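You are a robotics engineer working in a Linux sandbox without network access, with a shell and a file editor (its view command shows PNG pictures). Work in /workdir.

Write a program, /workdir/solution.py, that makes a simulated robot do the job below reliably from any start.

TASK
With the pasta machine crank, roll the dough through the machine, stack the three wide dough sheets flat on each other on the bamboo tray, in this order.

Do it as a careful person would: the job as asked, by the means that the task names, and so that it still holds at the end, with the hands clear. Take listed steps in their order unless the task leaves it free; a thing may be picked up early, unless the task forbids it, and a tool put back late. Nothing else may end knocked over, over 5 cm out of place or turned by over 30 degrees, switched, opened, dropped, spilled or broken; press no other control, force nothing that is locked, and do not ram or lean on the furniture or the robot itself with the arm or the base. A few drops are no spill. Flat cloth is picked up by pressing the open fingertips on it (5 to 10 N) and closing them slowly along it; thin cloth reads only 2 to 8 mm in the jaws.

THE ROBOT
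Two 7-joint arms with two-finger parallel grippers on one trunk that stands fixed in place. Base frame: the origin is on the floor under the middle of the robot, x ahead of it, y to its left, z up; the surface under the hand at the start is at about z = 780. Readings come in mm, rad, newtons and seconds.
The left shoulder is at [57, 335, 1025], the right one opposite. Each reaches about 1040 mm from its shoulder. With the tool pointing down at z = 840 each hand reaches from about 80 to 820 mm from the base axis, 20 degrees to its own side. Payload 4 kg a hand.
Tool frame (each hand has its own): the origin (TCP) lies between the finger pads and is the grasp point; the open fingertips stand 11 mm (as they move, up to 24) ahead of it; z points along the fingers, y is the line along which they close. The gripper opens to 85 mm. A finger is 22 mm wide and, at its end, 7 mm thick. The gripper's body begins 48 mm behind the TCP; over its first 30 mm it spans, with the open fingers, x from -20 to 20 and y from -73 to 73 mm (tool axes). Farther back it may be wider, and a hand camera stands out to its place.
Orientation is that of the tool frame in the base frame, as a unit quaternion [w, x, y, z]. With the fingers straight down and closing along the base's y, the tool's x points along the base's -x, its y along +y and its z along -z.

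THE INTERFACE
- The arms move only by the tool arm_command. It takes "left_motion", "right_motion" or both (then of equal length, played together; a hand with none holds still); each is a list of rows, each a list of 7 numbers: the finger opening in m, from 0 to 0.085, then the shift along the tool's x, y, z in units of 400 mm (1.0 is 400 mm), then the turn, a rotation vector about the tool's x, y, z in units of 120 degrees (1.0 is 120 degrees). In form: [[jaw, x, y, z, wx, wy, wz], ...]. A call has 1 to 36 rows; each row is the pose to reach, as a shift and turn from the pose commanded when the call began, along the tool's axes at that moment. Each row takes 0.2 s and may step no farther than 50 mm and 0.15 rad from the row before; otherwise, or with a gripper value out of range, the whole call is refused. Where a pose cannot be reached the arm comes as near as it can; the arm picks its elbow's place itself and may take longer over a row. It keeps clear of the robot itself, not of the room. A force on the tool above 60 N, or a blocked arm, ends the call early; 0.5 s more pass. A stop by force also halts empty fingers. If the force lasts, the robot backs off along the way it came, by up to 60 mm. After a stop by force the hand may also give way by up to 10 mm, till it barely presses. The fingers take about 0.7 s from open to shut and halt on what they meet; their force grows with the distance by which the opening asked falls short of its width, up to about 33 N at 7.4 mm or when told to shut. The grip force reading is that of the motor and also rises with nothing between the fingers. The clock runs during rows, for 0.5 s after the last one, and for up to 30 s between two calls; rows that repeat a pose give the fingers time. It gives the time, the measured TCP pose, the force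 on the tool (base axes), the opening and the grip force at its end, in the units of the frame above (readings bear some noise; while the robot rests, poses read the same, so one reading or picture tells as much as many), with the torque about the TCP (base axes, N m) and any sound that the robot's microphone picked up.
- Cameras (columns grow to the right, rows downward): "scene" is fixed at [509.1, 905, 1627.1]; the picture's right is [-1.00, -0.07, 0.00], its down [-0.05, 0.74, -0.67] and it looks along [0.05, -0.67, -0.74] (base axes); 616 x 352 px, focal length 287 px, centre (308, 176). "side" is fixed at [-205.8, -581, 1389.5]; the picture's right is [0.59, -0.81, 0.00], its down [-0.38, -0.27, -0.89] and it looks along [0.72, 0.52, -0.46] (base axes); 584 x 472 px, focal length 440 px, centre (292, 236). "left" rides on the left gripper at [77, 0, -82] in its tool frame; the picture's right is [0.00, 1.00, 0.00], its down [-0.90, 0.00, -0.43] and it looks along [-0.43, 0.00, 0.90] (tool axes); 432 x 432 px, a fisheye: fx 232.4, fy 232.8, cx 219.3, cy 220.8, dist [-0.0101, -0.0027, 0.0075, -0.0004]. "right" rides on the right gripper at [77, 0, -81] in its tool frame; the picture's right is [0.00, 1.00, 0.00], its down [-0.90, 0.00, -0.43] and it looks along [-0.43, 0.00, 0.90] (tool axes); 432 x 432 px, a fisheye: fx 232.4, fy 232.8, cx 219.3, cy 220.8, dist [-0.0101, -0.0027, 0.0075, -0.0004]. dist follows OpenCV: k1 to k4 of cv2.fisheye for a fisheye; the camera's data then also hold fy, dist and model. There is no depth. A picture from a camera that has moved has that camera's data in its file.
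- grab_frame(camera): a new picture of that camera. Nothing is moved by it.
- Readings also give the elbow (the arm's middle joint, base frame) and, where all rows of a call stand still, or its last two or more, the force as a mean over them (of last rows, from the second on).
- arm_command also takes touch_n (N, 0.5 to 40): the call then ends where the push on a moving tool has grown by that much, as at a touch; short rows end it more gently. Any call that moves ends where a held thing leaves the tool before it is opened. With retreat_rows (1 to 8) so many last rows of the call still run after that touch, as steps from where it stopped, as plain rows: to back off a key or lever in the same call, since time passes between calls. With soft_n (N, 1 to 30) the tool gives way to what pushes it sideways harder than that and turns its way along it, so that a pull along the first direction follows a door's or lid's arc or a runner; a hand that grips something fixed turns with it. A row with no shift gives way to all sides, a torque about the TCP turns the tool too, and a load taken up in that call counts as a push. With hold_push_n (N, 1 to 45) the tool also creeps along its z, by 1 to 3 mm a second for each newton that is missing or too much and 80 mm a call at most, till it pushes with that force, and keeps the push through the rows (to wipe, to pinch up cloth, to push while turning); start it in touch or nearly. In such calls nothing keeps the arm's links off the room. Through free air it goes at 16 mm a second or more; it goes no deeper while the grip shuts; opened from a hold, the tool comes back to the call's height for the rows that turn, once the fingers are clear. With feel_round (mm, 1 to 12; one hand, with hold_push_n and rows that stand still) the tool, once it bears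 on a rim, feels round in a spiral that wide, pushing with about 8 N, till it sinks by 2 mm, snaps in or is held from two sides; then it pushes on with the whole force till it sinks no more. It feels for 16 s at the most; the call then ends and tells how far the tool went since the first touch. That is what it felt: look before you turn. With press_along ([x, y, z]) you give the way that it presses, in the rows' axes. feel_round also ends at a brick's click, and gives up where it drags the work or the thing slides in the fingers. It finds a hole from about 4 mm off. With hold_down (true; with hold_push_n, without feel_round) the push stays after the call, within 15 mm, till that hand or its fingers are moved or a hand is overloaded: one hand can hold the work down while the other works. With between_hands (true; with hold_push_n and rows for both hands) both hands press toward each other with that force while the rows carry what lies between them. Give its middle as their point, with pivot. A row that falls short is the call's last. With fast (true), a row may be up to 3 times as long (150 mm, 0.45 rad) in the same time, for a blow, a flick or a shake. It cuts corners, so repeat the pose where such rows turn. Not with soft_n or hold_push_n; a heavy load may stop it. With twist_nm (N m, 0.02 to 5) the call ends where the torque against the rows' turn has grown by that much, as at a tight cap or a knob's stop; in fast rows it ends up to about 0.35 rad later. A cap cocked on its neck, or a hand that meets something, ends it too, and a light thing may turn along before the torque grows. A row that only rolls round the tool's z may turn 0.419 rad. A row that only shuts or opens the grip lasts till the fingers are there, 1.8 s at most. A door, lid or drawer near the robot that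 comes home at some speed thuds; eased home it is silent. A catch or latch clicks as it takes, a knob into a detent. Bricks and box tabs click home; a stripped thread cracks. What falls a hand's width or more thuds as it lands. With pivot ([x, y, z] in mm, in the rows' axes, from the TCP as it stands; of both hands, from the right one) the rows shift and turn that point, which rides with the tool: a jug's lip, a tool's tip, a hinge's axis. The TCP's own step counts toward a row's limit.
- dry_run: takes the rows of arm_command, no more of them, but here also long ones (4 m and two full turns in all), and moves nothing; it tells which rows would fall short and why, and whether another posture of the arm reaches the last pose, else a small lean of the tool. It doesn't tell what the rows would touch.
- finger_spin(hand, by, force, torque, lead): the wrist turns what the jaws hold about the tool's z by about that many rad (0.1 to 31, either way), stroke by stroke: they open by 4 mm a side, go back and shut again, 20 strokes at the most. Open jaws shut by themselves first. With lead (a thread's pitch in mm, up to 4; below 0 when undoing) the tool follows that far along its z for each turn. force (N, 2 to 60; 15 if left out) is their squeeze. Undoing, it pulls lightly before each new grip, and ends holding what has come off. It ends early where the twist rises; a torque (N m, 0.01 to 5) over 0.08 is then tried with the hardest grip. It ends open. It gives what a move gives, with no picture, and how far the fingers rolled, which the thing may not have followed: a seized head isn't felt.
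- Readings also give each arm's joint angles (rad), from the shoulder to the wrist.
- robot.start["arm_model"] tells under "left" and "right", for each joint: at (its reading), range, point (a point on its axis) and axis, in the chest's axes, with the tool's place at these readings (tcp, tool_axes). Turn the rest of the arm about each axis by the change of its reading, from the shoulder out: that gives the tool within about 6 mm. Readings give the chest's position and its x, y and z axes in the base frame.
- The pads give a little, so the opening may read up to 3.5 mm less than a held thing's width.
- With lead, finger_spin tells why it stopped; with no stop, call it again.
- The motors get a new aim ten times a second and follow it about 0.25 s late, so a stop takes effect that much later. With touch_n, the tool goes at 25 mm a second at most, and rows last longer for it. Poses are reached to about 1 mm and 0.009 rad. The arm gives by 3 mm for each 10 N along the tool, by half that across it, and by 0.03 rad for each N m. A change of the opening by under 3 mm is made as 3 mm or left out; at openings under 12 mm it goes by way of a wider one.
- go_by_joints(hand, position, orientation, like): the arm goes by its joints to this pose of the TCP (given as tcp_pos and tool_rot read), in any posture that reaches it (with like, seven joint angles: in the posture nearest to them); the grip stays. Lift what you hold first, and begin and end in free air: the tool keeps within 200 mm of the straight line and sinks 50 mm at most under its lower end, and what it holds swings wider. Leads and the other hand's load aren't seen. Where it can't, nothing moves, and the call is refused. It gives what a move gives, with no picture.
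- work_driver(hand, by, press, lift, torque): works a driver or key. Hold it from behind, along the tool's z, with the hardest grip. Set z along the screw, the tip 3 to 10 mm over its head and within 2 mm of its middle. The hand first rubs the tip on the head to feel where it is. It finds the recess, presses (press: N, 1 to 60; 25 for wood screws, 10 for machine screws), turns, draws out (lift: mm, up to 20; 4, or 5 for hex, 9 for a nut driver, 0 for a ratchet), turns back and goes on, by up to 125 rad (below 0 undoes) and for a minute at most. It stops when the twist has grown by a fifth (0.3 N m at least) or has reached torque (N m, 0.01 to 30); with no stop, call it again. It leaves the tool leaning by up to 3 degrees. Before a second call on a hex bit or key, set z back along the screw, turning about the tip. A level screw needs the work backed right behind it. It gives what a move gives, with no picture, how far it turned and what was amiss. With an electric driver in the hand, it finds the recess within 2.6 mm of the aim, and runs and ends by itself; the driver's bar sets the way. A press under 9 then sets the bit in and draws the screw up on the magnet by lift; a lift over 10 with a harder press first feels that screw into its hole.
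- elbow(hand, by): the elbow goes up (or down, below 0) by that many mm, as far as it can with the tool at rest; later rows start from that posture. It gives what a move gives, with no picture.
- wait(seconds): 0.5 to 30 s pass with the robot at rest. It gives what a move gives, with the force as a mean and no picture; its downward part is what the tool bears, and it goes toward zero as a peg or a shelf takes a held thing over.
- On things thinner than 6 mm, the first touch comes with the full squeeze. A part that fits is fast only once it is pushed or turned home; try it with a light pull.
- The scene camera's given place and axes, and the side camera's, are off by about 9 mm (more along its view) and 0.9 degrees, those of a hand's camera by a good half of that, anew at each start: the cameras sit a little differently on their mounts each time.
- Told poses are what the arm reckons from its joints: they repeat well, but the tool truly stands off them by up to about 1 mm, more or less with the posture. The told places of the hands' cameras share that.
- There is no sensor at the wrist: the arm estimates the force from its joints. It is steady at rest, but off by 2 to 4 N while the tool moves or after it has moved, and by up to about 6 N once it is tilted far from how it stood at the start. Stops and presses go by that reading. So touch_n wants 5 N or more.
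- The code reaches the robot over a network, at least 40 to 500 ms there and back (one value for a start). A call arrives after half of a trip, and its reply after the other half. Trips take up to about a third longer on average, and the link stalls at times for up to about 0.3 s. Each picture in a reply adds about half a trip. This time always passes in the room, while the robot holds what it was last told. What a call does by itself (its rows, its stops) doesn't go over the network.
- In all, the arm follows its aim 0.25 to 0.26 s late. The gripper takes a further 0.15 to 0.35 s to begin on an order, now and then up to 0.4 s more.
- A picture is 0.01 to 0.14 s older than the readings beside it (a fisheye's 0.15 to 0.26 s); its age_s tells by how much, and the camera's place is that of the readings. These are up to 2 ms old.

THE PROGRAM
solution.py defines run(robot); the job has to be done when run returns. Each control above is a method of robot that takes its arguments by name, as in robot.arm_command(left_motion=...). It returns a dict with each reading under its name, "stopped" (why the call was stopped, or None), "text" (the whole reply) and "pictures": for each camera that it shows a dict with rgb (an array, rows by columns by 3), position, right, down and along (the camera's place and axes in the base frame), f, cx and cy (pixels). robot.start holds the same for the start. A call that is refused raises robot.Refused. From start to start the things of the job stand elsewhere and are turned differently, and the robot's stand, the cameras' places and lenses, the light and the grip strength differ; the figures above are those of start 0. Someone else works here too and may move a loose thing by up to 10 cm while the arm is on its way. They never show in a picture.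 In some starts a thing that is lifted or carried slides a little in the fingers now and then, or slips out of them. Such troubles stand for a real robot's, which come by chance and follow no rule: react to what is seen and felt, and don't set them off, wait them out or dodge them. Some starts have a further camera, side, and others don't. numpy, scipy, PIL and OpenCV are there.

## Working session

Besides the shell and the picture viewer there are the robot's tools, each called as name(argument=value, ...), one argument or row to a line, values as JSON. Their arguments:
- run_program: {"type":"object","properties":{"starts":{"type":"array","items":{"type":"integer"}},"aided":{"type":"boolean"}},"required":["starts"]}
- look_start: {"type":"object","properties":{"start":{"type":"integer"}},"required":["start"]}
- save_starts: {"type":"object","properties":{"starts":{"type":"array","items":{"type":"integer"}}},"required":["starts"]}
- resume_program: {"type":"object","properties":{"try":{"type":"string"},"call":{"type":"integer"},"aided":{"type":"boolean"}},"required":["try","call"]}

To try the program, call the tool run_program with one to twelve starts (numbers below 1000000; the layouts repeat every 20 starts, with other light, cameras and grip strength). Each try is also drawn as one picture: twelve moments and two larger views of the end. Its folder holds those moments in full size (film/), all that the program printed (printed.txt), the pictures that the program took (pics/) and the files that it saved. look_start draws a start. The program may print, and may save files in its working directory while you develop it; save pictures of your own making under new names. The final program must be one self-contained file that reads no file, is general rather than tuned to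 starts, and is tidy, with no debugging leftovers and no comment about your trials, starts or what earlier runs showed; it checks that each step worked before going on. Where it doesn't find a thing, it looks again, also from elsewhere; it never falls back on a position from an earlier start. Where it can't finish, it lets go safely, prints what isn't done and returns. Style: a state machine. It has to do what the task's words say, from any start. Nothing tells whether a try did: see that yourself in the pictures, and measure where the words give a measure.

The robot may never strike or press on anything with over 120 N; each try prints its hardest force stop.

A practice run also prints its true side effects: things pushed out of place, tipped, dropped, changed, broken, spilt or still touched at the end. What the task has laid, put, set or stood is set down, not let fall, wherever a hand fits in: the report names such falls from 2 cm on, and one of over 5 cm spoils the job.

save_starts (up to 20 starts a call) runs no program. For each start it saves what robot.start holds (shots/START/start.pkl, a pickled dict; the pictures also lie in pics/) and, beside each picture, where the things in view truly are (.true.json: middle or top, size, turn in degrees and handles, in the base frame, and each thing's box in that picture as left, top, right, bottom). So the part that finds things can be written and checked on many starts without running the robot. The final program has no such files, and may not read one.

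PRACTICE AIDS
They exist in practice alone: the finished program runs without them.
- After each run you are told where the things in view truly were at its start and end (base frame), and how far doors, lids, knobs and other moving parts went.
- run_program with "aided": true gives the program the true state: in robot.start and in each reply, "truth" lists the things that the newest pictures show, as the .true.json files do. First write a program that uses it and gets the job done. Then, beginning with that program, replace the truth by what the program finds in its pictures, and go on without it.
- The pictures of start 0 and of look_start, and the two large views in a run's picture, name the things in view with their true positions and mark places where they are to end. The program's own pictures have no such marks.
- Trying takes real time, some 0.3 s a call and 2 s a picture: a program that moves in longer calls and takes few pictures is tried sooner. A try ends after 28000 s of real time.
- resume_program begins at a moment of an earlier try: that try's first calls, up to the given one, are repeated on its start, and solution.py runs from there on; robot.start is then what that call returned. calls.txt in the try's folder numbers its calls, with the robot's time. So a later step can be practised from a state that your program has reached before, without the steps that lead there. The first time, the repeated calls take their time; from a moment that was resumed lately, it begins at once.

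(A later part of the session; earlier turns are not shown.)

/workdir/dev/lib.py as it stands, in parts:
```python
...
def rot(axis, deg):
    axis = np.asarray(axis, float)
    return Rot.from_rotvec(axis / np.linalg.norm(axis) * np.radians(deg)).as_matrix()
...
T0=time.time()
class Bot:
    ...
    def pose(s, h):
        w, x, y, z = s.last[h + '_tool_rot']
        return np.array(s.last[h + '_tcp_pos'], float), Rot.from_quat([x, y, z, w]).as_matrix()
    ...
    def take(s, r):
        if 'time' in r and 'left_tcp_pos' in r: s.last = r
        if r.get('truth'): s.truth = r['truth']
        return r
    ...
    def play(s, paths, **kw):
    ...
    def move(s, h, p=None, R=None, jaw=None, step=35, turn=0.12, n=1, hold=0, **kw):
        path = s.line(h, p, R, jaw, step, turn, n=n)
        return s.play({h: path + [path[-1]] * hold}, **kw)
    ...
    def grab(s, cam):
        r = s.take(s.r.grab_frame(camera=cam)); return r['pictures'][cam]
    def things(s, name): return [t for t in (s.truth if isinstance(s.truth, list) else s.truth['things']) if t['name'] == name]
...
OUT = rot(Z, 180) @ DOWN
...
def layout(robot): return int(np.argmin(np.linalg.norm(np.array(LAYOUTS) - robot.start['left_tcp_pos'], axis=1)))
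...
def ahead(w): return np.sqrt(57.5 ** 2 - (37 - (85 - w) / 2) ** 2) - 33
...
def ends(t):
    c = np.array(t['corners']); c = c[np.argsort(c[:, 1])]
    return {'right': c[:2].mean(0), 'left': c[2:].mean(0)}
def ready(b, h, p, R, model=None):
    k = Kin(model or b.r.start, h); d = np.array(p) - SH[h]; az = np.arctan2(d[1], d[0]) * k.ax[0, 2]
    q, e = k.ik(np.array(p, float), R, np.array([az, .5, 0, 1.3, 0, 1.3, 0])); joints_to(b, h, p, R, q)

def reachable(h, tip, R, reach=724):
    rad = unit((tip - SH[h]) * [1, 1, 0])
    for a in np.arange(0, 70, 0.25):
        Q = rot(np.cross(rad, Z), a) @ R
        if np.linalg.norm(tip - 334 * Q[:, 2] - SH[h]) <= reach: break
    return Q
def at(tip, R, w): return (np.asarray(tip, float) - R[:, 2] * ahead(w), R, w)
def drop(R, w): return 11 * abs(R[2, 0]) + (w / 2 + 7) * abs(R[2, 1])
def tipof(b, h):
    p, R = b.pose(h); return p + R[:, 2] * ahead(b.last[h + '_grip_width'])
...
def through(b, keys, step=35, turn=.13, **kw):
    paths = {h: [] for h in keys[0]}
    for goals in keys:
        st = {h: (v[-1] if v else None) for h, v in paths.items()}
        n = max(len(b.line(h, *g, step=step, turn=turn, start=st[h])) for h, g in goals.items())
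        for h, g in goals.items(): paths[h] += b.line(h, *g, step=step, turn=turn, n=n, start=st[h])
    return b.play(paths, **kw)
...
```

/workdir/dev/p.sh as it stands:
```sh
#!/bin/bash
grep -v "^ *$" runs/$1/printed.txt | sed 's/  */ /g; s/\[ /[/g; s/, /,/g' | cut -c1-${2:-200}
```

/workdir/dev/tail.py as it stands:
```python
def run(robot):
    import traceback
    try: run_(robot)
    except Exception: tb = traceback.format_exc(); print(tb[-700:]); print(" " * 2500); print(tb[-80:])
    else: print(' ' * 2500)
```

View /tmp/a.png

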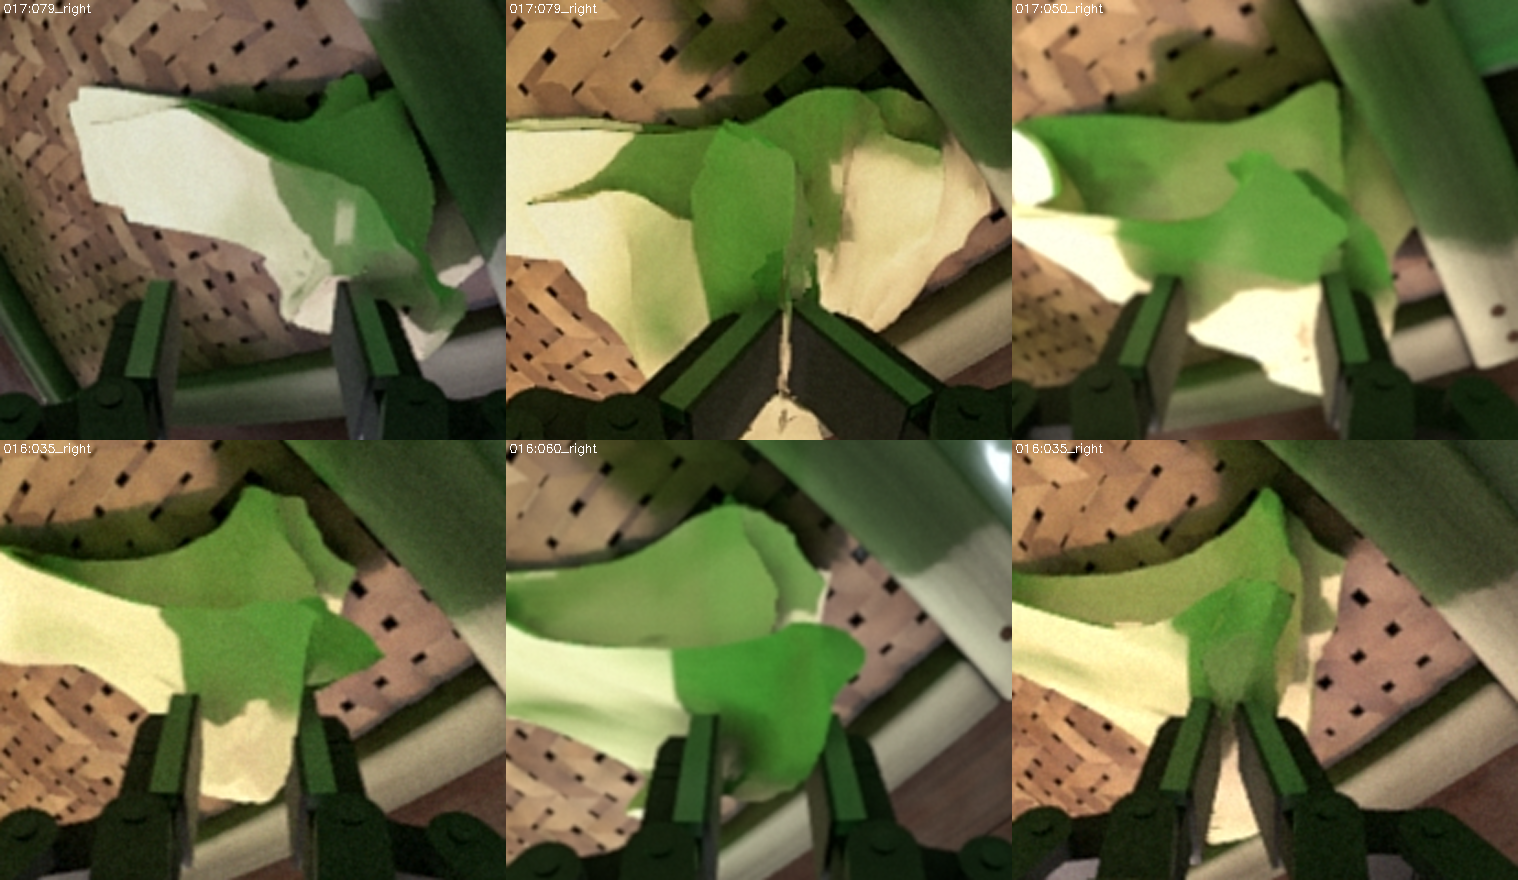

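```bash
cd /workdir && cat > dev/e15.py <<'EOF'
# mid gap, regrip rise, gap, press
VAR = {1: (8.2, 0, 5.0, 5), 11: (8.2, 0, 5.0, 3), 3: (8, 6, 4.5, 5), 13: (9, 0, 4.5, 3), 4: (8, 0, 0, 7), 12: (8, 0, 1.5, 7), 14: (8, 6, 0, 4)}
def run_(robot):
    b = Bot(robot); h = 'right'; L = layout(robot); mid, rise, gap, press = VAR[L]; print(VAR[L]); w0, sh = 58, 16
    xs = sorted(t['centre'][0] for t in b.things('dough sheet')); ready(b, 'right', [560, -330, 1030], OUT); order = 0
    def wg(): l = b.last; return f"{l[h + '_grip_width']}/{l[h + '_grasp_force']}"
    for kind in ('right', 'left', 'mid'):
      for i in range(3):
        S = lambda: min(b.things('dough sheet'), key=lambda t: abs(t['centre'][0] - xs[i]))
        t = S(); c = np.array(t['centre']); o = -Y if kind == 'left' else Y
        tip = np.array([c[0], c[1] - sh if kind == 'mid' else ends(t)[kind][1] + o[1] * 38, 780])
        R = reachable(h, tip + Z * 8, OUT, 731)
        P = lambda w, up, u=None: at(tip + sh * o * (min(1, (w0 - w) / (w0 - mid)) if u is None else u) + Z * (up + drop(R, 0)), R, w)
        Q = lambda p, w, B=OUT: {h: at(p, reachable(h, p, B), w)}
        through(b, [Q(tip + [-15, 0, 50], w0), {h: P(w0, 7)}], step=30)
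        b.move(h, P(w0, -6)[0], R, touch_n=5, step=2); dz = b.pose(h)[0][2] - P(w0, 0)[0][2]
        b.play({h: [P(w, dz) for w in np.r_[np.linspace(w0, mid, int((w0 - mid) / 3.3) + 1)[1:], mid, mid]]}, hold_push_n=press, press_along=list(map(float, -R[2]))); print(f'\n{kind[0]}{i} z{tipof(b, h)[2]-780:.1f}', wg(), end=' ')
        b.play({h: [P(mid, 4)] * 3})
        if rise: b.play({h: [P(13, 4, 1)] * 3 + [P(13, 2 + rise, 1)] * 2})
        b.play({h: [P(gap, max(4, 2 + rise))] * 5}); print(wg(), f"h{S()['top_z']-780:.0f}", end=' ')
        g = tip + sh * o; lean = lambda a: rot(np.cross(Z, o), a) @ OUT
        prof = [(0, 15, 0), (6, 30, 0), (18, 50, 0), (40, 80, -10), (60, 105, -45)] if kind != 'mid' else [(0, 30, 0), (0, 70, -10), (0, 90, -45)]
        r = through(b, [Q(g + o * k + Z * z, gap, lean(a)) for k, z, a in prof], step=18)
        if not r['stopped']: b.take(robot.wait(seconds=3))
        print(wg(), end=' ')
        if S()['top_z'] < 850:
            print('LOST', f'{tipof(b, h)[2]-780:.0f}', end=''); through(b, [Q(g + Z * 90, 40)]); continue
        through(b, [Q(g + o * k + Z * z, gap, lean(a)) for k, z, a in prof[-2::-1] + [(-3, 6, 0)]], step=16); print(wg(), end=' '); g = g - 3 * o
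        def free(w=30):
            through(b, [Q(g + Z * 5, w)] * 3 + [Q(g + Z * 50 + o * 10, w)], step=12); return S()['top_z'] < 822
        if free(): continue
        print('STUCK', end=' '); b.grab(h)
        def pressed(n, ws):
            through(b, [Q(g + Z * 7, ws[0])], step=12); b.move(h, b.cmd[h][0] - Z * 14, touch_n=5, step=2)
            p, R1 = b.cmd[h]; b.play({h: [(p - R1[:, 2] * (ahead(w) - ahead(ws[0])), R1, w) for w in ws]}, hold_push_n=n)
        def twist():
            for a in (50, -50, 0): through(b, [Q(g + Z * 3, 30, rot(Z, a) @ OUT)], step=12)
        U = [('pump', lambda: through(b, ([Q(g + Z * 50 + o * 10, 7)] * 4 + [Q(g + Z * 50 + o * 10, 30)] * 4) * 2)),
             ('press', lambda: pressed(25, [20] * 8)),
             ('shut', lambda: through(b, [Q(g + Z * 50 + o * 10, 0)] * 4)),
             ('wide', lambda: pressed(6, np.linspace(10, 80, 12))),
             ('shake', lambda: b.play({h: [Q(g + Z * z + o * 25, 30)[h] for z in [90, 35] * 4]}, fast=True)),
             ('twist', twist),
             ('pressshut', lambda: pressed(25, [0] * 8))]
        U = U[L % 7:] + U[:L % 7]
        for name, u in U:
            u(); ok = free(); print(name, ok, end=' ', flush=True); b.grab(h)
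            if ok or time.time() - T0 > 1300: break
        if not ok: return
EOF
cat dev/lib.py dev/e15.py dev/tail.py > solution.py
```

```text
(no output)
```

run_program(
  starts=[1,11,3,13,4,12,14],
  aided=true,
)

```text
start 1: the program ran to its end; ended at 222 s after 99 calls; force stops 0; side effects: none; picture: runs/018_start1/film.png
truly, at the start (base frame, mm): pasta machine crank middle [503.0, -495.0, 871.0], turned to -0.0 degrees (shut 0.0, open 360.0); flattened dough piece middle [532.0, -547.0, 901.0]; dough sheet middle [804.0, -276.0, 782.0]; dough sheet middle [740.0, -286.0, 782.0]; dough sheet middle [676.0, -285.0, 782.0]; bamboo tray middle [636.0, 440.0, 796.0], turned -83.0 degrees; dough lump middle [616.0, 74.0, 827.0]; floury dough bowl middle [608.0, 58.0, 827.0], turned -90.0 degrees; purple spatula middle [522.0, -296.0, 784.0], turned -151.0 degrees; dough ball middle [797.0, 105.0, 797.0]; plain roller middle [566.0, -548.0, 880.0], turned to -0.0 degrees (shut 0.0, open 360.0); dough ball middle [811.0, 57.0, 797.0]
truly, at the end (base frame, mm): pasta machine crank middle [503.0, -495.0, 871.0], turned to -0.0 degrees (shut 0.0, open 360.0); flattened dough piece middle [532.0, -547.0, 901.0]; dough sheet middle [790.0, -269.0, 787.0]; dough sheet middle [811.0, -222.0, 786.0]; dough sheet middle [673.0, -267.0, 785.0]; bamboo tray middle [636.0, 440.0, 796.0], turned -83.0 degrees; dough ball middle [864.0, -93.0, 795.0]; dough ball middle [910.0, -85.0, 795.0]; dough ball middle [862.0, -39.0, 795.0]; dough ball middle [909.0, -37.0, 796.0]; dough ball middle [867.0, 9.0, 797.0]; dough ball middle [911.0, 16.0, 796.0]; dough lump middle [616.0, 74.0, 827.0]; floury dough bowl middle [608.0, 58.0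, 827.0], turned -90.0 degrees; dough ball middle [811.0, 57.0, 797.0]; dough ball middle [859.0, 54.0, 795.0]
truly, parts that move: pasta machine crank turns from 0 (shut) to 360 (open) degrees: -0 at the start, -0 to -0 on the way, -0 at the end; plain roller turns from 0 (shut) to 360 (open) degrees: -0 at the start, -0 to -0 on the way, -0 at the end; thickness dial turns from 0 (shut) to 270 (open) degrees: 45 at the start, 45 to 45 on the way, 45 at the end; right wide noodle roller turns from 0 (shut) to 360 (open) degrees: 0 at the start, 0 to 0 on the way, 0 at the end; right fine noodle roller turns from 0 (shut) to 360 (open) degrees: 0 at the start, 0 to 0 on the way, 0 at the end

start 11: the program ran to its end; ended at 242 s after 96 calls; force stops 0; side effects: dough sheet is still touched; picture: runs/018_start11/film.png
truly, at the start (base frame, mm): pasta machine crank middle [503.0, -495.0, 871.0], turned to -0.0 degrees (shut 0.0, open 360.0); flattened dough piece middle [532.0, -547.0, 901.0]; dough sheet middle [804.0, -276.0, 782.0]; dough sheet middle [740.0, -285.0, 782.0]; dough sheet middle [676.0, -285.0, 782.0]; bamboo tray middle [712.0, 429.0, 796.0], turned -86.0 degrees; dough lump middle [616.0, 74.0, 827.0]; floury dough bowl middle [608.0, 58.0, 827.0], turned -90.0 degrees; purple spatula middle [522.0, -296.0, 784.0], turned -151.0 degrees; plain roller middle [566.0, -548.0, 880.0], turned to -0.0 degrees (shut 0.0, open 360.0)
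truly, at the end (base frame, mm): pasta machine crank middle [503.0, -495.0, 871.0], turned to -0.0 degrees (shut 0.0, open 360.0); flattened dough piece middle [532.0, -547.0, 901.0]; dough sheet middle [802.0, -253.0, 784.0]; dough sheet middle [742.0, -220.0, 802.0]; dough sheet middle [650.0, -267.0, 785.0]; bamboo tray middle [712.0, 429.0, 796.0], turned -86.0 degrees; dough ball middle [864.0, -93.0, 795.0]; dough ball middle [910.0, -85.0, 795.0]; dough ball middle [862.0, -39.0, 795.0]; dough ball middle [909.0, -37.0, 796.0]; purple spatula middle [521.0, -298.0, 784.0], turned -143.0 degrees; dough ball middle [867.0, 9.0, 797.0]; thickness dial middle [668.0, -536.0, 880.0], turned to 45.0 degrees (shut 0.0, open 270.0); dough ball middle [911.0, 16.0, 796.0]; dough lump middle [616.0, 74.0, 827.0]; margarine lid middle [865.0, -562.0, 866.0], turned -65.0 degrees
truly, parts that move: pasta machine crank turns from 0 (shut) to 360 (open) degrees: -0 at the start, -0 to -0 on the way, -0 at the end; plain roller turns from 0 (shut) to 360 (open) degrees: -0 at the start, -0 to -0 on the way, -0 at the end; thickness dial turns from 0 (shut) to 270 (open) degrees: 45 at the start, 45 to 45 on the way, 45 at the end; right wide noodle roller turns from 0 (shut) to 360 (open) degrees: 0 at the start, 0 to 0 on the way, 0 at the end; left fine noodle roller turns from 0 (shut) to 360 (open) degrees: 0 at the start, 0 to 0 on the way, 0 at the end; right fine noodle roller turns from 0 (shut) to 360 (open) degrees: 0 at the start, 0 to 0 on the way, 0 at the end

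start 3: the program ran to its end; ended at 270 s after 102 calls; force stops 0; side effects: none; picture: runs/018_start3/film.png
truly, at the start (base frame, mm): pasta machine crank middle [503.0, -445.0, 871.0], turned to -0.0 degrees (shut 0.0, open 360.0); flattened dough piece middle [532.0, -497.0, 901.0]; dough sheet middle [804.0, -226.0, 782.0]; dough sheet middle [740.0, -236.0, 782.0]; dough sheet middle [676.0, -235.0, 782.0]; bamboo tray middle [727.0, 509.0, 796.0], turned -92.0 degrees; purple spatula middle [522.0, -246.0, 784.0], turned -151.0 degrees; dough lump middle [616.0, 124.0, 827.0]; floury dough bowl middle [608.0, 108.0, 827.0], turned -90.0 degrees; plain roller middle [566.0, -498.0, 880.0], turned to -0.0 degrees (shut 0.0, open 360.0); thickness dial middle [668.0, -486.0, 880.0], turned to 45.0 degrees (shut 0.0, open 270.0); right wide noodle roller middle [562.0, -567.0, 887.0], turned to 0.0 degrees (shut 0.0, open 360.0)
truly, at the end (base frame, mm): pasta machine crank middle [503.0, -445.0, 871.0], turned to -0.0 degrees (shut 0.0, open 360.0); flattened dough piece middle [532.0, -497.0, 901.0]; dough sheet middle [801.0, -204.0, 788.0]; dough sheet middle [748.0, -217.0, 784.0]; dough sheet middle [670.0, -216.0, 785.0]; bamboo tray middle [727.0, 509.0, 796.0], turned -92.0 degrees; dough ball middle [864.0, -43.0, 795.0]; dough ball middle [910.0, -35.0, 795.0]; dough ball middle [862.0, 11.0, 795.0]; dough ball middle [909.0, 13.0, 796.0]; purple spatula middle [519.0, -248.0, 784.0], turned -149.0 degrees; dough ball middle [867.0, 59.0, 797.0]; margarine lid middle [865.0, -513.0, 866.0], turned -65.0 degrees; margarine tub middle [865.0, -513.0, 826.0], turned -65.0 degrees; thickness dial middle [668.0, -486.0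, 880.0], turned to 45.0 degrees (shut 0.0, open 270.0); dough ball middle [911.0, 66.0, 796.0]
truly, parts that move: pasta machine crank turns from 0 (shut) to 360 (open) degrees: -0 at the start, -0 to -0 on the way, -0 at the end; plain roller turns from 0 (shut) to 360 (open) degrees: -0 at the start, -0 to -0 on the way, -0 at the end; thickness dial turns from 0 (shut) to 270 (open) degrees: 45 at the start, 45 to 45 on the way, 45 at the end; right wide noodle roller turns from 0 (shut) to 360 (open) degrees: 0 at the start, 0 to 0 on the way, 0 at the end; left fine noodle roller turns from 0 (shut) to 360 (open) degrees: 0 at the start, 0 to 0 on the way, 0 at the end; right fine noodle roller turns from 0 (shut) to 360 (open) degrees: 0 at the start, 0 to 0 on the way, 0 at the end

start 13: the program ran to its end; ended at 189 s after 77 calls; force stops 0; side effects: none; picture: runs/018_start13/film.png
truly, at the start (base frame, mm): pasta machine crank middle [503.0, -495.0, 871.0], turned to -0.0 degrees (shut 0.0, open 360.0); flattened dough piece middle [532.0, -547.0, 901.0]; dough sheet middle [804.0, -276.0, 782.0]; dough sheet middle [740.0, -286.0, 782.0]; dough sheet middle [676.0, -285.0, 782.0]; bamboo tray middle [705.0, 461.0, 796.0], turned -91.0 degrees; purple spatula middle [522.0, -296.0, 784.0], turned -151.0 degrees; dough lump middle [616.0, 74.0, 827.0]; floury dough bowl middle [608.0, 58.0, 827.0], turned -90.0 degrees; plain roller middle [566.0, -548.0, 880.0], turned to -0.0 degrees (shut 0.0, open 360.0); thickness dial middle [668.0, -536.0, 880.0], turned to 45.0 degrees (shut 0.0, open 270.0); left wide noodle roller middle [563.0, -600.0, 887.0], turned to 0.0 degrees (shut 0.0, open 360.0); right wide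 noodle roller middle [562.0, -617.0, 887.0], turned to 0.0 degrees (shut 0.0, open 360.0); left fine noodle roller middle [561.0, -635.0, 887.0], turned to 0.0 degrees (shut 0.0, open 360.0); right fine noodle roller middle [560.0, -652.0, 887.0], turned to 0.0 degrees (shut 0.0, open 360.0); dough ball middle [797.0, 105.0, 797.0]
truly, at the end (base frame, mm): pasta machine crank middle [503.0, -495.0, 871.0], turned to -0.0 degrees (shut 0.0, open 360.0); flattened dough piece middle [532.0, -547.0, 901.0]; dough sheet middle [798.0, -282.0, 826.0]; dough sheet middle [738.0, -263.0, 785.0]; dough sheet middle [666.0, -267.0, 785.0]; bamboo tray middle [705.0, 461.0, 796.0], turned -91.0 degrees; dough ball middle [864.0, -93.0, 795.0]; dough ball middle [910.0, -85.0, 795.0]; dough ball middle [862.0, -39.0, 795.0]; dough ball middle [909.0, -37.0, 796.0]; purple spatula middle [519.0, -299.0, 784.0], turned -144.0 degrees; dough ball middle [867.0, 9.0, 797.0]; dough lump middle [616.0, 74.0, 827.0]; floury dough bowl middle [608.0, 58.0, 827.0], turned -90.0 degrees; margarine lid middle [865.0, -563.0, 866.0], turned -65.0 degrees; thickness dial middle [668.0, -536.0, 880.0], turned to 45.0 degrees (shut 0.0, open 270.0)
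truly, parts that move: pasta machine crank turns from 0 (shut) to 360 (open) degrees: -0 at the start, -0 to -0 on the way, -0 at the end; plain roller turns from 0 (shut) to 360 (open) degrees: -0 at the start, -0 to -0 on the way, -0 at the end; thickness dial turns from 0 (shut) to 270 (open) degrees: 45 at the start, 45 to 45 on the way, 45 at the end; left wide noodle roller turns from 0 (shut) to 360 (open) degrees: 0 at the start, 0 to 0 on the way, 0 at the end; right wide noodle roller turns from 0 (shut) to 360 (open) degrees: 0 at the start, 0 to 0 on the way, 0 at the end; left fine noodle roller turns from 0 (shut) to 360 (open) degrees: 0 at the start, 0 to 0 on the way, 0 at the end; right fine noodle roller turns from 0 (shut) to 360 (open) degrees: 0 at the start, 0 to 0 on the way, 0 at the end

start 4: the program ran to its end; ended at 212 s after 86 calls; force stops 0; side effects: dough sheet is still touched; picture: runs/018_start4/film.png
truly, at the start (base frame, mm): pasta machine crank middle [503.0, -495.0, 871.0], turned to -0.0 degrees (shut 0.0, open 360.0); flattened dough piece middle [532.0, -547.0, 901.0]; dough sheet middle [804.0, -276.0, 782.0]; dough sheet middle [740.0, -286.0, 782.0]; dough sheet middle [676.0, -285.0, 782.0]; bamboo tray middle [722.0, 445.0, 796.0], turned -85.0 degrees; purple spatula middle [522.0, -296.0, 784.0], turned -151.0 degrees; plain roller middle [566.0, -548.0, 880.0], turned to -0.0 degrees (shut 0.0, open 360.0); dough lump middle [616.0, 74.0, 827.0]; floury dough bowl middle [608.0, 58.0, 827.0], turned -90.0 degrees; thickness dial middle [668.0, -536.0, 880.0], turned to 45.0 degrees (shut 0.0, open 270.0); left wide noodle roller middle [563.0, -600.0, 887.0], turned to 0.0 degrees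 (shut 0.0, open 360.0); right wide noodle roller middle [562.0, -617.0, 887.0], turned to 0.0 degrees (shut 0.0, open 360.0); left fine noodle roller middle [561.0, -635.0, 887.0], turned to 0.0 degrees (shut 0.0, open 360.0); right fine noodle roller middle [560.0, -652.0, 887.0], turned to 0.0 degrees (shut 0.0, open 360.0)
truly, at the end (base frame, mm): pasta machine crank middle [503.0, -495.0, 871.0], turned to -0.0 degrees (shut 0.0, open 360.0); flattened dough piece middle [532.0, -547.0, 901.0]; dough sheet middle [809.0, -248.0, 812.0]; dough sheet middle [737.0, -273.0, 785.0]; dough sheet middle [663.0, -259.0, 788.0]; bamboo tray middle [722.0, 445.0, 796.0], turned -85.0 degrees; dough ball middle [864.0, -93.0, 795.0]; dough ball middle [910.0, -85.0, 795.0]; dough ball middle [862.0, -39.0, 795.0]; dough ball middle [909.0, -37.0, 796.0]; purple spatula middle [517.0, -300.0, 784.0], turned -147.0 degrees; dough ball middle [867.0, 9.0, 797.0]; margarine lid middle [865.0, -563.0, 866.0], turned -65.0 degrees; margarine tub middle [865.0, -563.0, 826.0], turned -65.0 degrees; thickness dial middle [668.0, -536.0, 880.0], turned to 45.0 degrees (shut 0.0, open 270.0); dough ball middle [911.0, 16.0, 796.0]
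truly, parts that move: pasta machine crank turns from 0 (shut) to 360 (open) degrees: -0 at the start, -0 to -0 on the way, -0 at the end; plain roller turns from 0 (shut) to 360 (open) degrees: -0 at the start, -0 to -0 on the way, -0 at the end; thickness dial turns from 0 (shut) to 270 (open) degrees: 45 at the start, 45 to 45 on the way, 45 at the end; left wide noodle roller turns from 0 (shut) to 360 (open) degrees: 0 at the start, 0 to 0 on the way, 0 at the end; right wide noodle roller turns from 0 (shut) to 360 (open) degrees: 0 at the start, 0 to 0 on the way, 0 at the end; left fine noodle roller turns from 0 (shut) to 360 (open) degrees: 0 at the start, 0 to 0 on the way, 0 at the end; right fine noodle roller turns from 0 (shut) to 360 (open) degrees: 0 at the start, 0 to 0 on the way, 0 at the end

start 12: the program ran to its end; ended at 97 s after 37 calls; force stops 0; side effects: dough sheet is still touched; picture: runs/018_start12/film.png
truly, at the start (base frame, mm): pasta machine crank middle [503.0, -495.0, 871.0], turned to -0.0 degrees (shut 0.0, open 360.0); flattened dough piece middle [532.0, -547.0, 901.0]; dough sheet middle [804.0, -276.0, 782.0]; dough sheet middle [740.0, -286.0, 782.0]; dough sheet middle [676.0, -285.0, 782.0]; bamboo tray middle [695.0, 449.0, 796.0], turned -97.0 degrees; purple spatula middle [522.0, -296.0, 784.0], turned -151.0 degrees; dough lump middle [616.0, 74.0, 827.0]; floury dough bowl middle [608.0, 58.0, 827.0], turned -90.0 degrees; plain roller middle [566.0, -548.0, 880.0], turned to -0.0 degrees (shut 0.0, open 360.0); left wide noodle roller middle [563.0, -600.0, 887.0], turned to 0.0 degrees (shut 0.0, open 360.0); thickness dial middle [668.0, -536.0, 880.0], turned to 45.0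 degrees (shut 0.0, open 270.0); right wide noodle roller middle [562.0, -617.0, 887.0], turned to 0.0 degrees (shut 0.0, open 360.0); left fine noodle roller middle [561.0, -635.0, 887.0], turned to 0.0 degrees (shut 0.0, open 360.0); right fine noodle roller middle [560.0, -652.0, 887.0], turned to 0.0 degrees (shut 0.0, open 360.0); baking powder lid middle [750.0, -585.0, 884.0], turned 100.0 degrees
truly, at the end (base frame, mm): pasta machine crank middle [503.0, -495.0, 871.0], turned to -0.0 degrees (shut 0.0, open 360.0); flattened dough piece middle [532.0, -547.0, 901.0]; dough sheet middle [804.0, -276.0, 782.0]; dough sheet middle [740.0, -288.0, 781.0]; dough sheet middle [676.0, -286.0, 813.0]; bamboo tray middle [695.0, 449.0, 796.0], turned -97.0 degrees; purple spatula middle [522.0, -296.0, 784.0], turned -151.0 degrees; thickness dial middle [668.0, -536.0, 880.0], turned to 45.0 degrees (shut 0.0, open 270.0); dried celery packet middle [771.0, -532.0, 807.0]; pepper packet middle [813.0, -526.0, 820.0]; plain roller middle [566.0, -548.0, 880.0], turned to -0.0 degrees (shut 0.0, open 360.0); baking powder tub middle [750.0, -585.0, 835.0], turned 100.0 degrees; baking powder lid middle [750.0, -585.0, 884.0], turned 100.0 degrees; dough ball middle [864.0, -93.0, 795.0]; blue plastic basin middle [814.0, -586.0, 829.0], turned -90.0 degrees; left wide noodle roller middle [563.0, -600.0, 887.0], turned to 0.0 degrees (shut 0.0, open 360.0)
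truly, parts that move: pasta machine crank turns from 0 (shut) to 360 (open) degrees: -0 at the start, -0 to -0 on the way, -0 at the end; plain roller turns from 0 (shut) to 360 (open) degrees: -0 at the start, -0 to -0 on the way, -0 at the end; left wide noodle roller turns from 0 (shut) to 360 (open) degrees: 0 at the start, 0 to 0 on the way, 0 at the end; thickness dial turns from 0 (shut) to 270 (open) degrees: 45 at the start, 45 to 45 on the way, 45 at the end; right wide noodle roller turns from 0 (shut) to 360 (open) degrees: 0 at the start, 0 to 0 on the way, 0 at the end; left fine noodle roller turns from 0 (shut) to 360 (open) degrees: 0 at the start, 0 to 0 on the way, 0 at the end; right fine noodle roller turns from 0 (shut) to 360 (open) degrees: 0 at the start, 0 to 0 on the way, 0 at the end

start 14: the program ran to its end; ended at 155 s after 52 calls; force stops 0; side effects: dough sheet is still touched; picture: runs/018_start14/film.png
truly, at the start (base frame, mm): pasta machine crank middle [503.0, -495.0, 871.0], turned to -0.0 degrees (shut 0.0, open 360.0); flattened dough piece middle [532.0, -547.0, 901.0]; dough sheet middle [804.0, -276.0, 782.0]; dough sheet middle [740.0, -285.0, 782.0]; dough sheet middle [676.0, -285.0, 782.0]; bamboo tray middle [684.0, 471.0, 796.0], turned -92.0 degrees; dough lump middle [616.0, 74.0, 827.0]; floury dough bowl middle [608.0, 58.0, 827.0], turned -90.0 degrees; purple spatula middle [522.0, -296.0, 784.0], turned -151.0 degrees; plain roller middle [566.0, -548.0, 880.0], turned to -0.0 degrees (shut 0.0, open 360.0)
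truly, at the end (base frame, mm): pasta machine crank middle [503.0, -495.0, 871.0], turned to -0.0 degrees (shut 0.0, open 360.0); flattened dough piece middle [532.0, -547.0, 901.0]; dough sheet middle [805.0, -279.0, 781.0]; dough sheet middle [739.0, -286.0, 782.0]; dough sheet middle [714.0, -257.0, 815.0]; bamboo tray middle [684.0, 471.0, 796.0], turned -92.0 degrees; dough ball middle [864.0, -93.0, 795.0]; purple spatula middle [522.0, -296.0, 784.0], turned -151.0 degrees; dough ball middle [910.0, -85.0, 795.0]; dough ball middle [862.0, -39.0, 795.0]; dough ball middle [909.0, -37.0, 796.0]; dough ball middle [867.0, 9.0, 797.0]; thickness dial middle [668.0, -536.0, 880.0], turned to 45.0 degrees (shut 0.0, open 270.0); dough ball middle [811.0, 57.0, 797.0]; dough ball middle [911.0, 16.0, 796.0]; dough ball middle [859.0, 55.0, 795.0]
truly, parts that move: pasta machine crank turns from 0 (shut) to 360 (open) degrees: -0 at the start, -0 to -0 on the way, -0 at the end; plain roller turns from 0 (shut) to 360 (open) degrees: -0 at the start, -0 to -0 on the way, -0 at the end; thickness dial turns from 0 (shut) to 270 (open) degrees: 45 at the start, 45 to 45 on the way, 45 at the end; left wide noodle roller turns from 0 (shut) to 360 (open) degrees: 0 at the start, 0 to 0 on the way, 0 at the end; right wide noodle roller turns from 0 (shut) to 360 (open) degrees: 0 at the start, 0 to 0 on the way, 0 at the end; left fine noodle roller turns from 0 (shut) to 360 (open) degrees: 0 at the start, 0 to 0 on the way, 0 at the end; right fine noodle roller turns from 0 (shut) to 360 (open) degrees: 0 at the start, 0 to 0 on the way, 0 at the end
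```

```bash
cd /workdir; for s in 1 11 3 13 4 12 14; do echo == $s; dev/p.sh 018_start$s 330 | grep -v '^\['; done
```

```text
== 1
(8.2,0,5.0,5)
r0 z1.9 6.7/0.0 4.5/0.0 h17 4.5/0.6 4.5/0.6 
r1 z2.5 3.9/5.1 5.3/0.0 h9 4.8/0.0 LOST 32
r2 z3.7 7.6/1.4 4.8/0.6 h3 4.8/0.1 LOST 102
l0 z1.7 6.7/0.1 4.5/0.7 h18 4.5/0.6 4.5/0.3 
l1 z1.8 7.6/0.1 4.5/0.4 h13 4.5/1.1 4.5/1.1 
l2 z2.7 8.1/1.3 4.8/0.1 h16 4.8/0.0 LOST 30
m0 z2.1 5.9/4.8 5.6/3.6 h18 5.3/3.2 5.3/2.6 
m1 z3.7 9.2/2.1 3.9/5.0 h16 3.1/3.2 3.1/3.2 STUCK press False shut False wide False shake False twist True 
m2 z3.1 9.2/2.5 3.9/5.9 h18 3.6/3.9 3.6/4.6 
== 11
(8.2,0,5.0,3)
r0 z1.3 7.6/0.6 4.8/0.0 h16 5.2/0.7 4.8/0.4 
r1 z1.8 7.6/1.5 4.8/0.2 h9 4.8/0.0 LOST 104
r2 z1.4 7.2/0.6 4.8/0.2 h13 4.8/0.1 LOST 105
l0 z0.7 8.0/0.4 5.6/0.3 h19 5.6/0.0 LOST 105
l1 z1.2 8.0/0.4 5.2/0.5 h13 5.2/0.8 4.8/0.0 
l2 z0.8 7.2/0.6 4.4/0.4 h18 4.4/0.8 4.8/0.4 
m0 z2.2 7.6/1.7 5.6/0.5 h23 4.8/0.9 4.8/0.8 STUCK shake False twist False pressshut False pump True 
m1 z1.8 8.0/1.3 4.4/0.0 h13 4.4/0.4 4.4/0.7 
m2 z2.5 8.0/2.3 6.4/1.1 h19 4.8/1.4 4.4/0.4 
== 3
(8,6,4.5,5)
r0 z1.5 6.1/1.7 4.1/2.0 h15 4.1/1.2 4.1/0.9 
r1 z1.5 6.5/1.3 4.1/0.4 h15 4.1/1.0 4.1/0.8 STUCK wide True 
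r2 z1.4 4.8/2.1 4.1/1.2 h15 4.1/1.0 4.1/1.5 
l0 z1.4 6.1/1.2 4.4/1.8 h15 4.1/1.0 4.1/1.1 
l1 z1.6 5.4/1.8 5.1/1.1 h14 5.1/0.7 4.8/0.4 
l2 z1.5 6.5/1.0 4.8/0.5 h15 4.4/0.1 LOST 101
m0 z1.5 5.4/5.6 4.4/1.6 h17 4.4/1.9 4.4/1.6 
m1 z1.1 7.5/2.8 4.1/0.7 h41 4.4/1.0 4.4/0.6 STUCK wide True 
m2 z1.3 6.5/2.2 3.1/4.5 h27 2.7/3.5 2.4/0.8 
== 13
(9,0,4.5,3)
r0 z1.0 5.5/1.4 5.3/0.7 h15 5.3/0.5 5.3/0.5 
r1 z0.8 5.5/1.9 5.5/1.0 h14 5.3/0.3 5.3/0.3 
r2 z0.6 9.1/0.8 5.3/0.2 h15 5.3/0.7 5.3/0.8 
l0 z0.8 6.0/2.0 3.1/1.5 h18 3.1/0.8 3.1/1.7 
l1 z0.9 6.5/0.7 5.3/0.1 h16 5.3/0.0 LOST 105
l2 z0.6 7.9/0.4 4.1/0.6 h20 4.1/0.8 4.1/1.2 
m0 z1.3 7.7/2.5 1.9/27.9 h20 4.3/2.7 4.3/3.0 
m1 z1.1 6.7/2.8 3.1/9.9 h23 4.8/0.1 LOST 30
m2 z0.6 7.2/2.5 4.3/0.6 h24 4.1/0.0 LOST 49 
== 4
(8,0,0,7)
r0 z1.1 7.1/0.1 1.9/13.5 h19 1.6/13.1 1.6/12.6 
r1 z1.2 4.0/5.1 1.9/12.8 h18 1.2/21.2 1.2/21.1 
r2 z0.9 7.8/0.0 1.9/11.8 h23 1.6/10.6 1.6/11.4 
l0 z1.1 7.8/0.6 1.9/14.2 h20 1.6/13.9 1.6/12.7 
l1 z1.0 4.3/2.9 1.6/14.3 h26 1.2/13.5 1.2/13.0 
l2 z0.9 8.4/0.7 1.9/10.7 h26 1.6/10.1 1.6/9.7 
m0 z1.1 8.7/2.7 1.9/21.3 h30 1.6/20.8 1.6/21.0 
m1 z1.4 9.3/2.3 1.9/21.7 h27 1.6/20.4 1.6/20.7 
m2 z1.2 8.7/2.4 1.6/20.4 h29 1.2/20.8 1.2/20.7 STUCK shake False 
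== 12
(8,0,1.5,7)
r0 z1.5 6.0/2.0 0.8/32.2 h19 0.0/28.7 0.4/30.9 STUCK twist False pressshut False pump False press False shut False wide False 
== 14
(8,6,0,4)
r0 z2.0 5.3/1.6 0.5/43.1 h15 0.5/43.2 0.0/42.4 STUCK pump False press True 
r1 z4.6 7.7/4.2 4.8/9.6 h5 0.5/43.1 LOST 103
r2 z6.4 7.7/1.2 0.5/42.5 h3 0.0/42.9 LOST 102
l0 z3.7 10.3/14.8 2.9/12.0 h26 0.7/5.3 1.2/6.7 STUCK pump False 
```

```bash
cd /workdir
cat > dev/e16.py <<'EOF'
SEQ = [(8, 3.8), (8, 12, 6, 10, 3.8), (10, 14, 7.5, 11, 5.5, 9, 3.8), (8, 12, 3.8)]
def run_(robot):
    b = Bot(robot); h = 'right'; L = layout(robot); w0, sh = 58, 16; n = {12: 0, 14: 1, 18: 2, 5: 3}[L]
    xs = sorted(t['centre'][0] for t in b.things('dough sheet')); ready(b, 'right', [560, -330, 1030], OUT)
    def wg(): l = b.last; return f"{l[h + '_grip_width']}/{l[h + '_grasp_force']}"
    for kind in ('right', 'left'):
      for i in range(3):
        seq = SEQ[n % 4]; n += 1; mid = seq[0]
        S = lambda: min(b.things('dough sheet'), key=lambda t: abs(t['centre'][0] - xs[i]))
        t = S(); c = np.array(t['centre']); o = -Y if kind == 'left' else Y
        tip = np.array([c[0], ends(t)[kind][1] + o[1] * 38, 780])
        R = reachable(h, tip + Z * 8, OUT, 731)
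        P = lambda w, up, u=None: at(tip + sh * o * (min(1, (w0 - w) / (w0 - mid)) if u is None else u) + Z * (up + drop(R, 0)), R, w)
        Q = lambda p, w, B=OUT: {h: at(p, reachable(h, p, B), w)}
        through(b, [Q(tip + [-15, 0, 50], w0), {h: P(w0, 7)}], step=30)
        b.move(h, P(w0, -6)[0], R, touch_n=5, step=2); dz = b.pose(h)[0][2] - P(w0, 0)[0][2]
        b.play({h: [P(w, dz) for w in np.linspace(w0, mid, int((w0 - mid) / 3.3) + 1)[1:]]}, hold_push_n=6, press_along=list(map(float, -R[2]))); print(f'\n{kind[0]}{i} [{mid}]', wg(), end=' ')
        b.play({h: [P(mid, 4)]}); print(wg(), end=' '); b.take(robot.wait(seconds=.5)); print(wg(), end=' ')
        for k, w in enumerate(seq[1:]):
            if w > 8: b.play({h: [P(w, 4.5, 1)] * 2}); continue
            b.play({h: [P(w, 3, 1)]}); print(f'[{w}]', wg(), end=' ')
            for _ in range(2): b.take(robot.wait(seconds=.5)); print(wg(), end=' ')
        print(f"h{S()['top_z']-780:.0f}", end=' '); g = tip + sh * o
        through(b, [Q(g + Z * 4, 24)] * 3 + [Q(g + Z * 50 + o * 10, 24)], step=15)
        if S()['top_z'] > 822: print('STUCK'); b.grab(h); return
EOF
cat dev/lib.py dev/e16.py dev/tail.py > solution.py
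```

```text
(no output)
```

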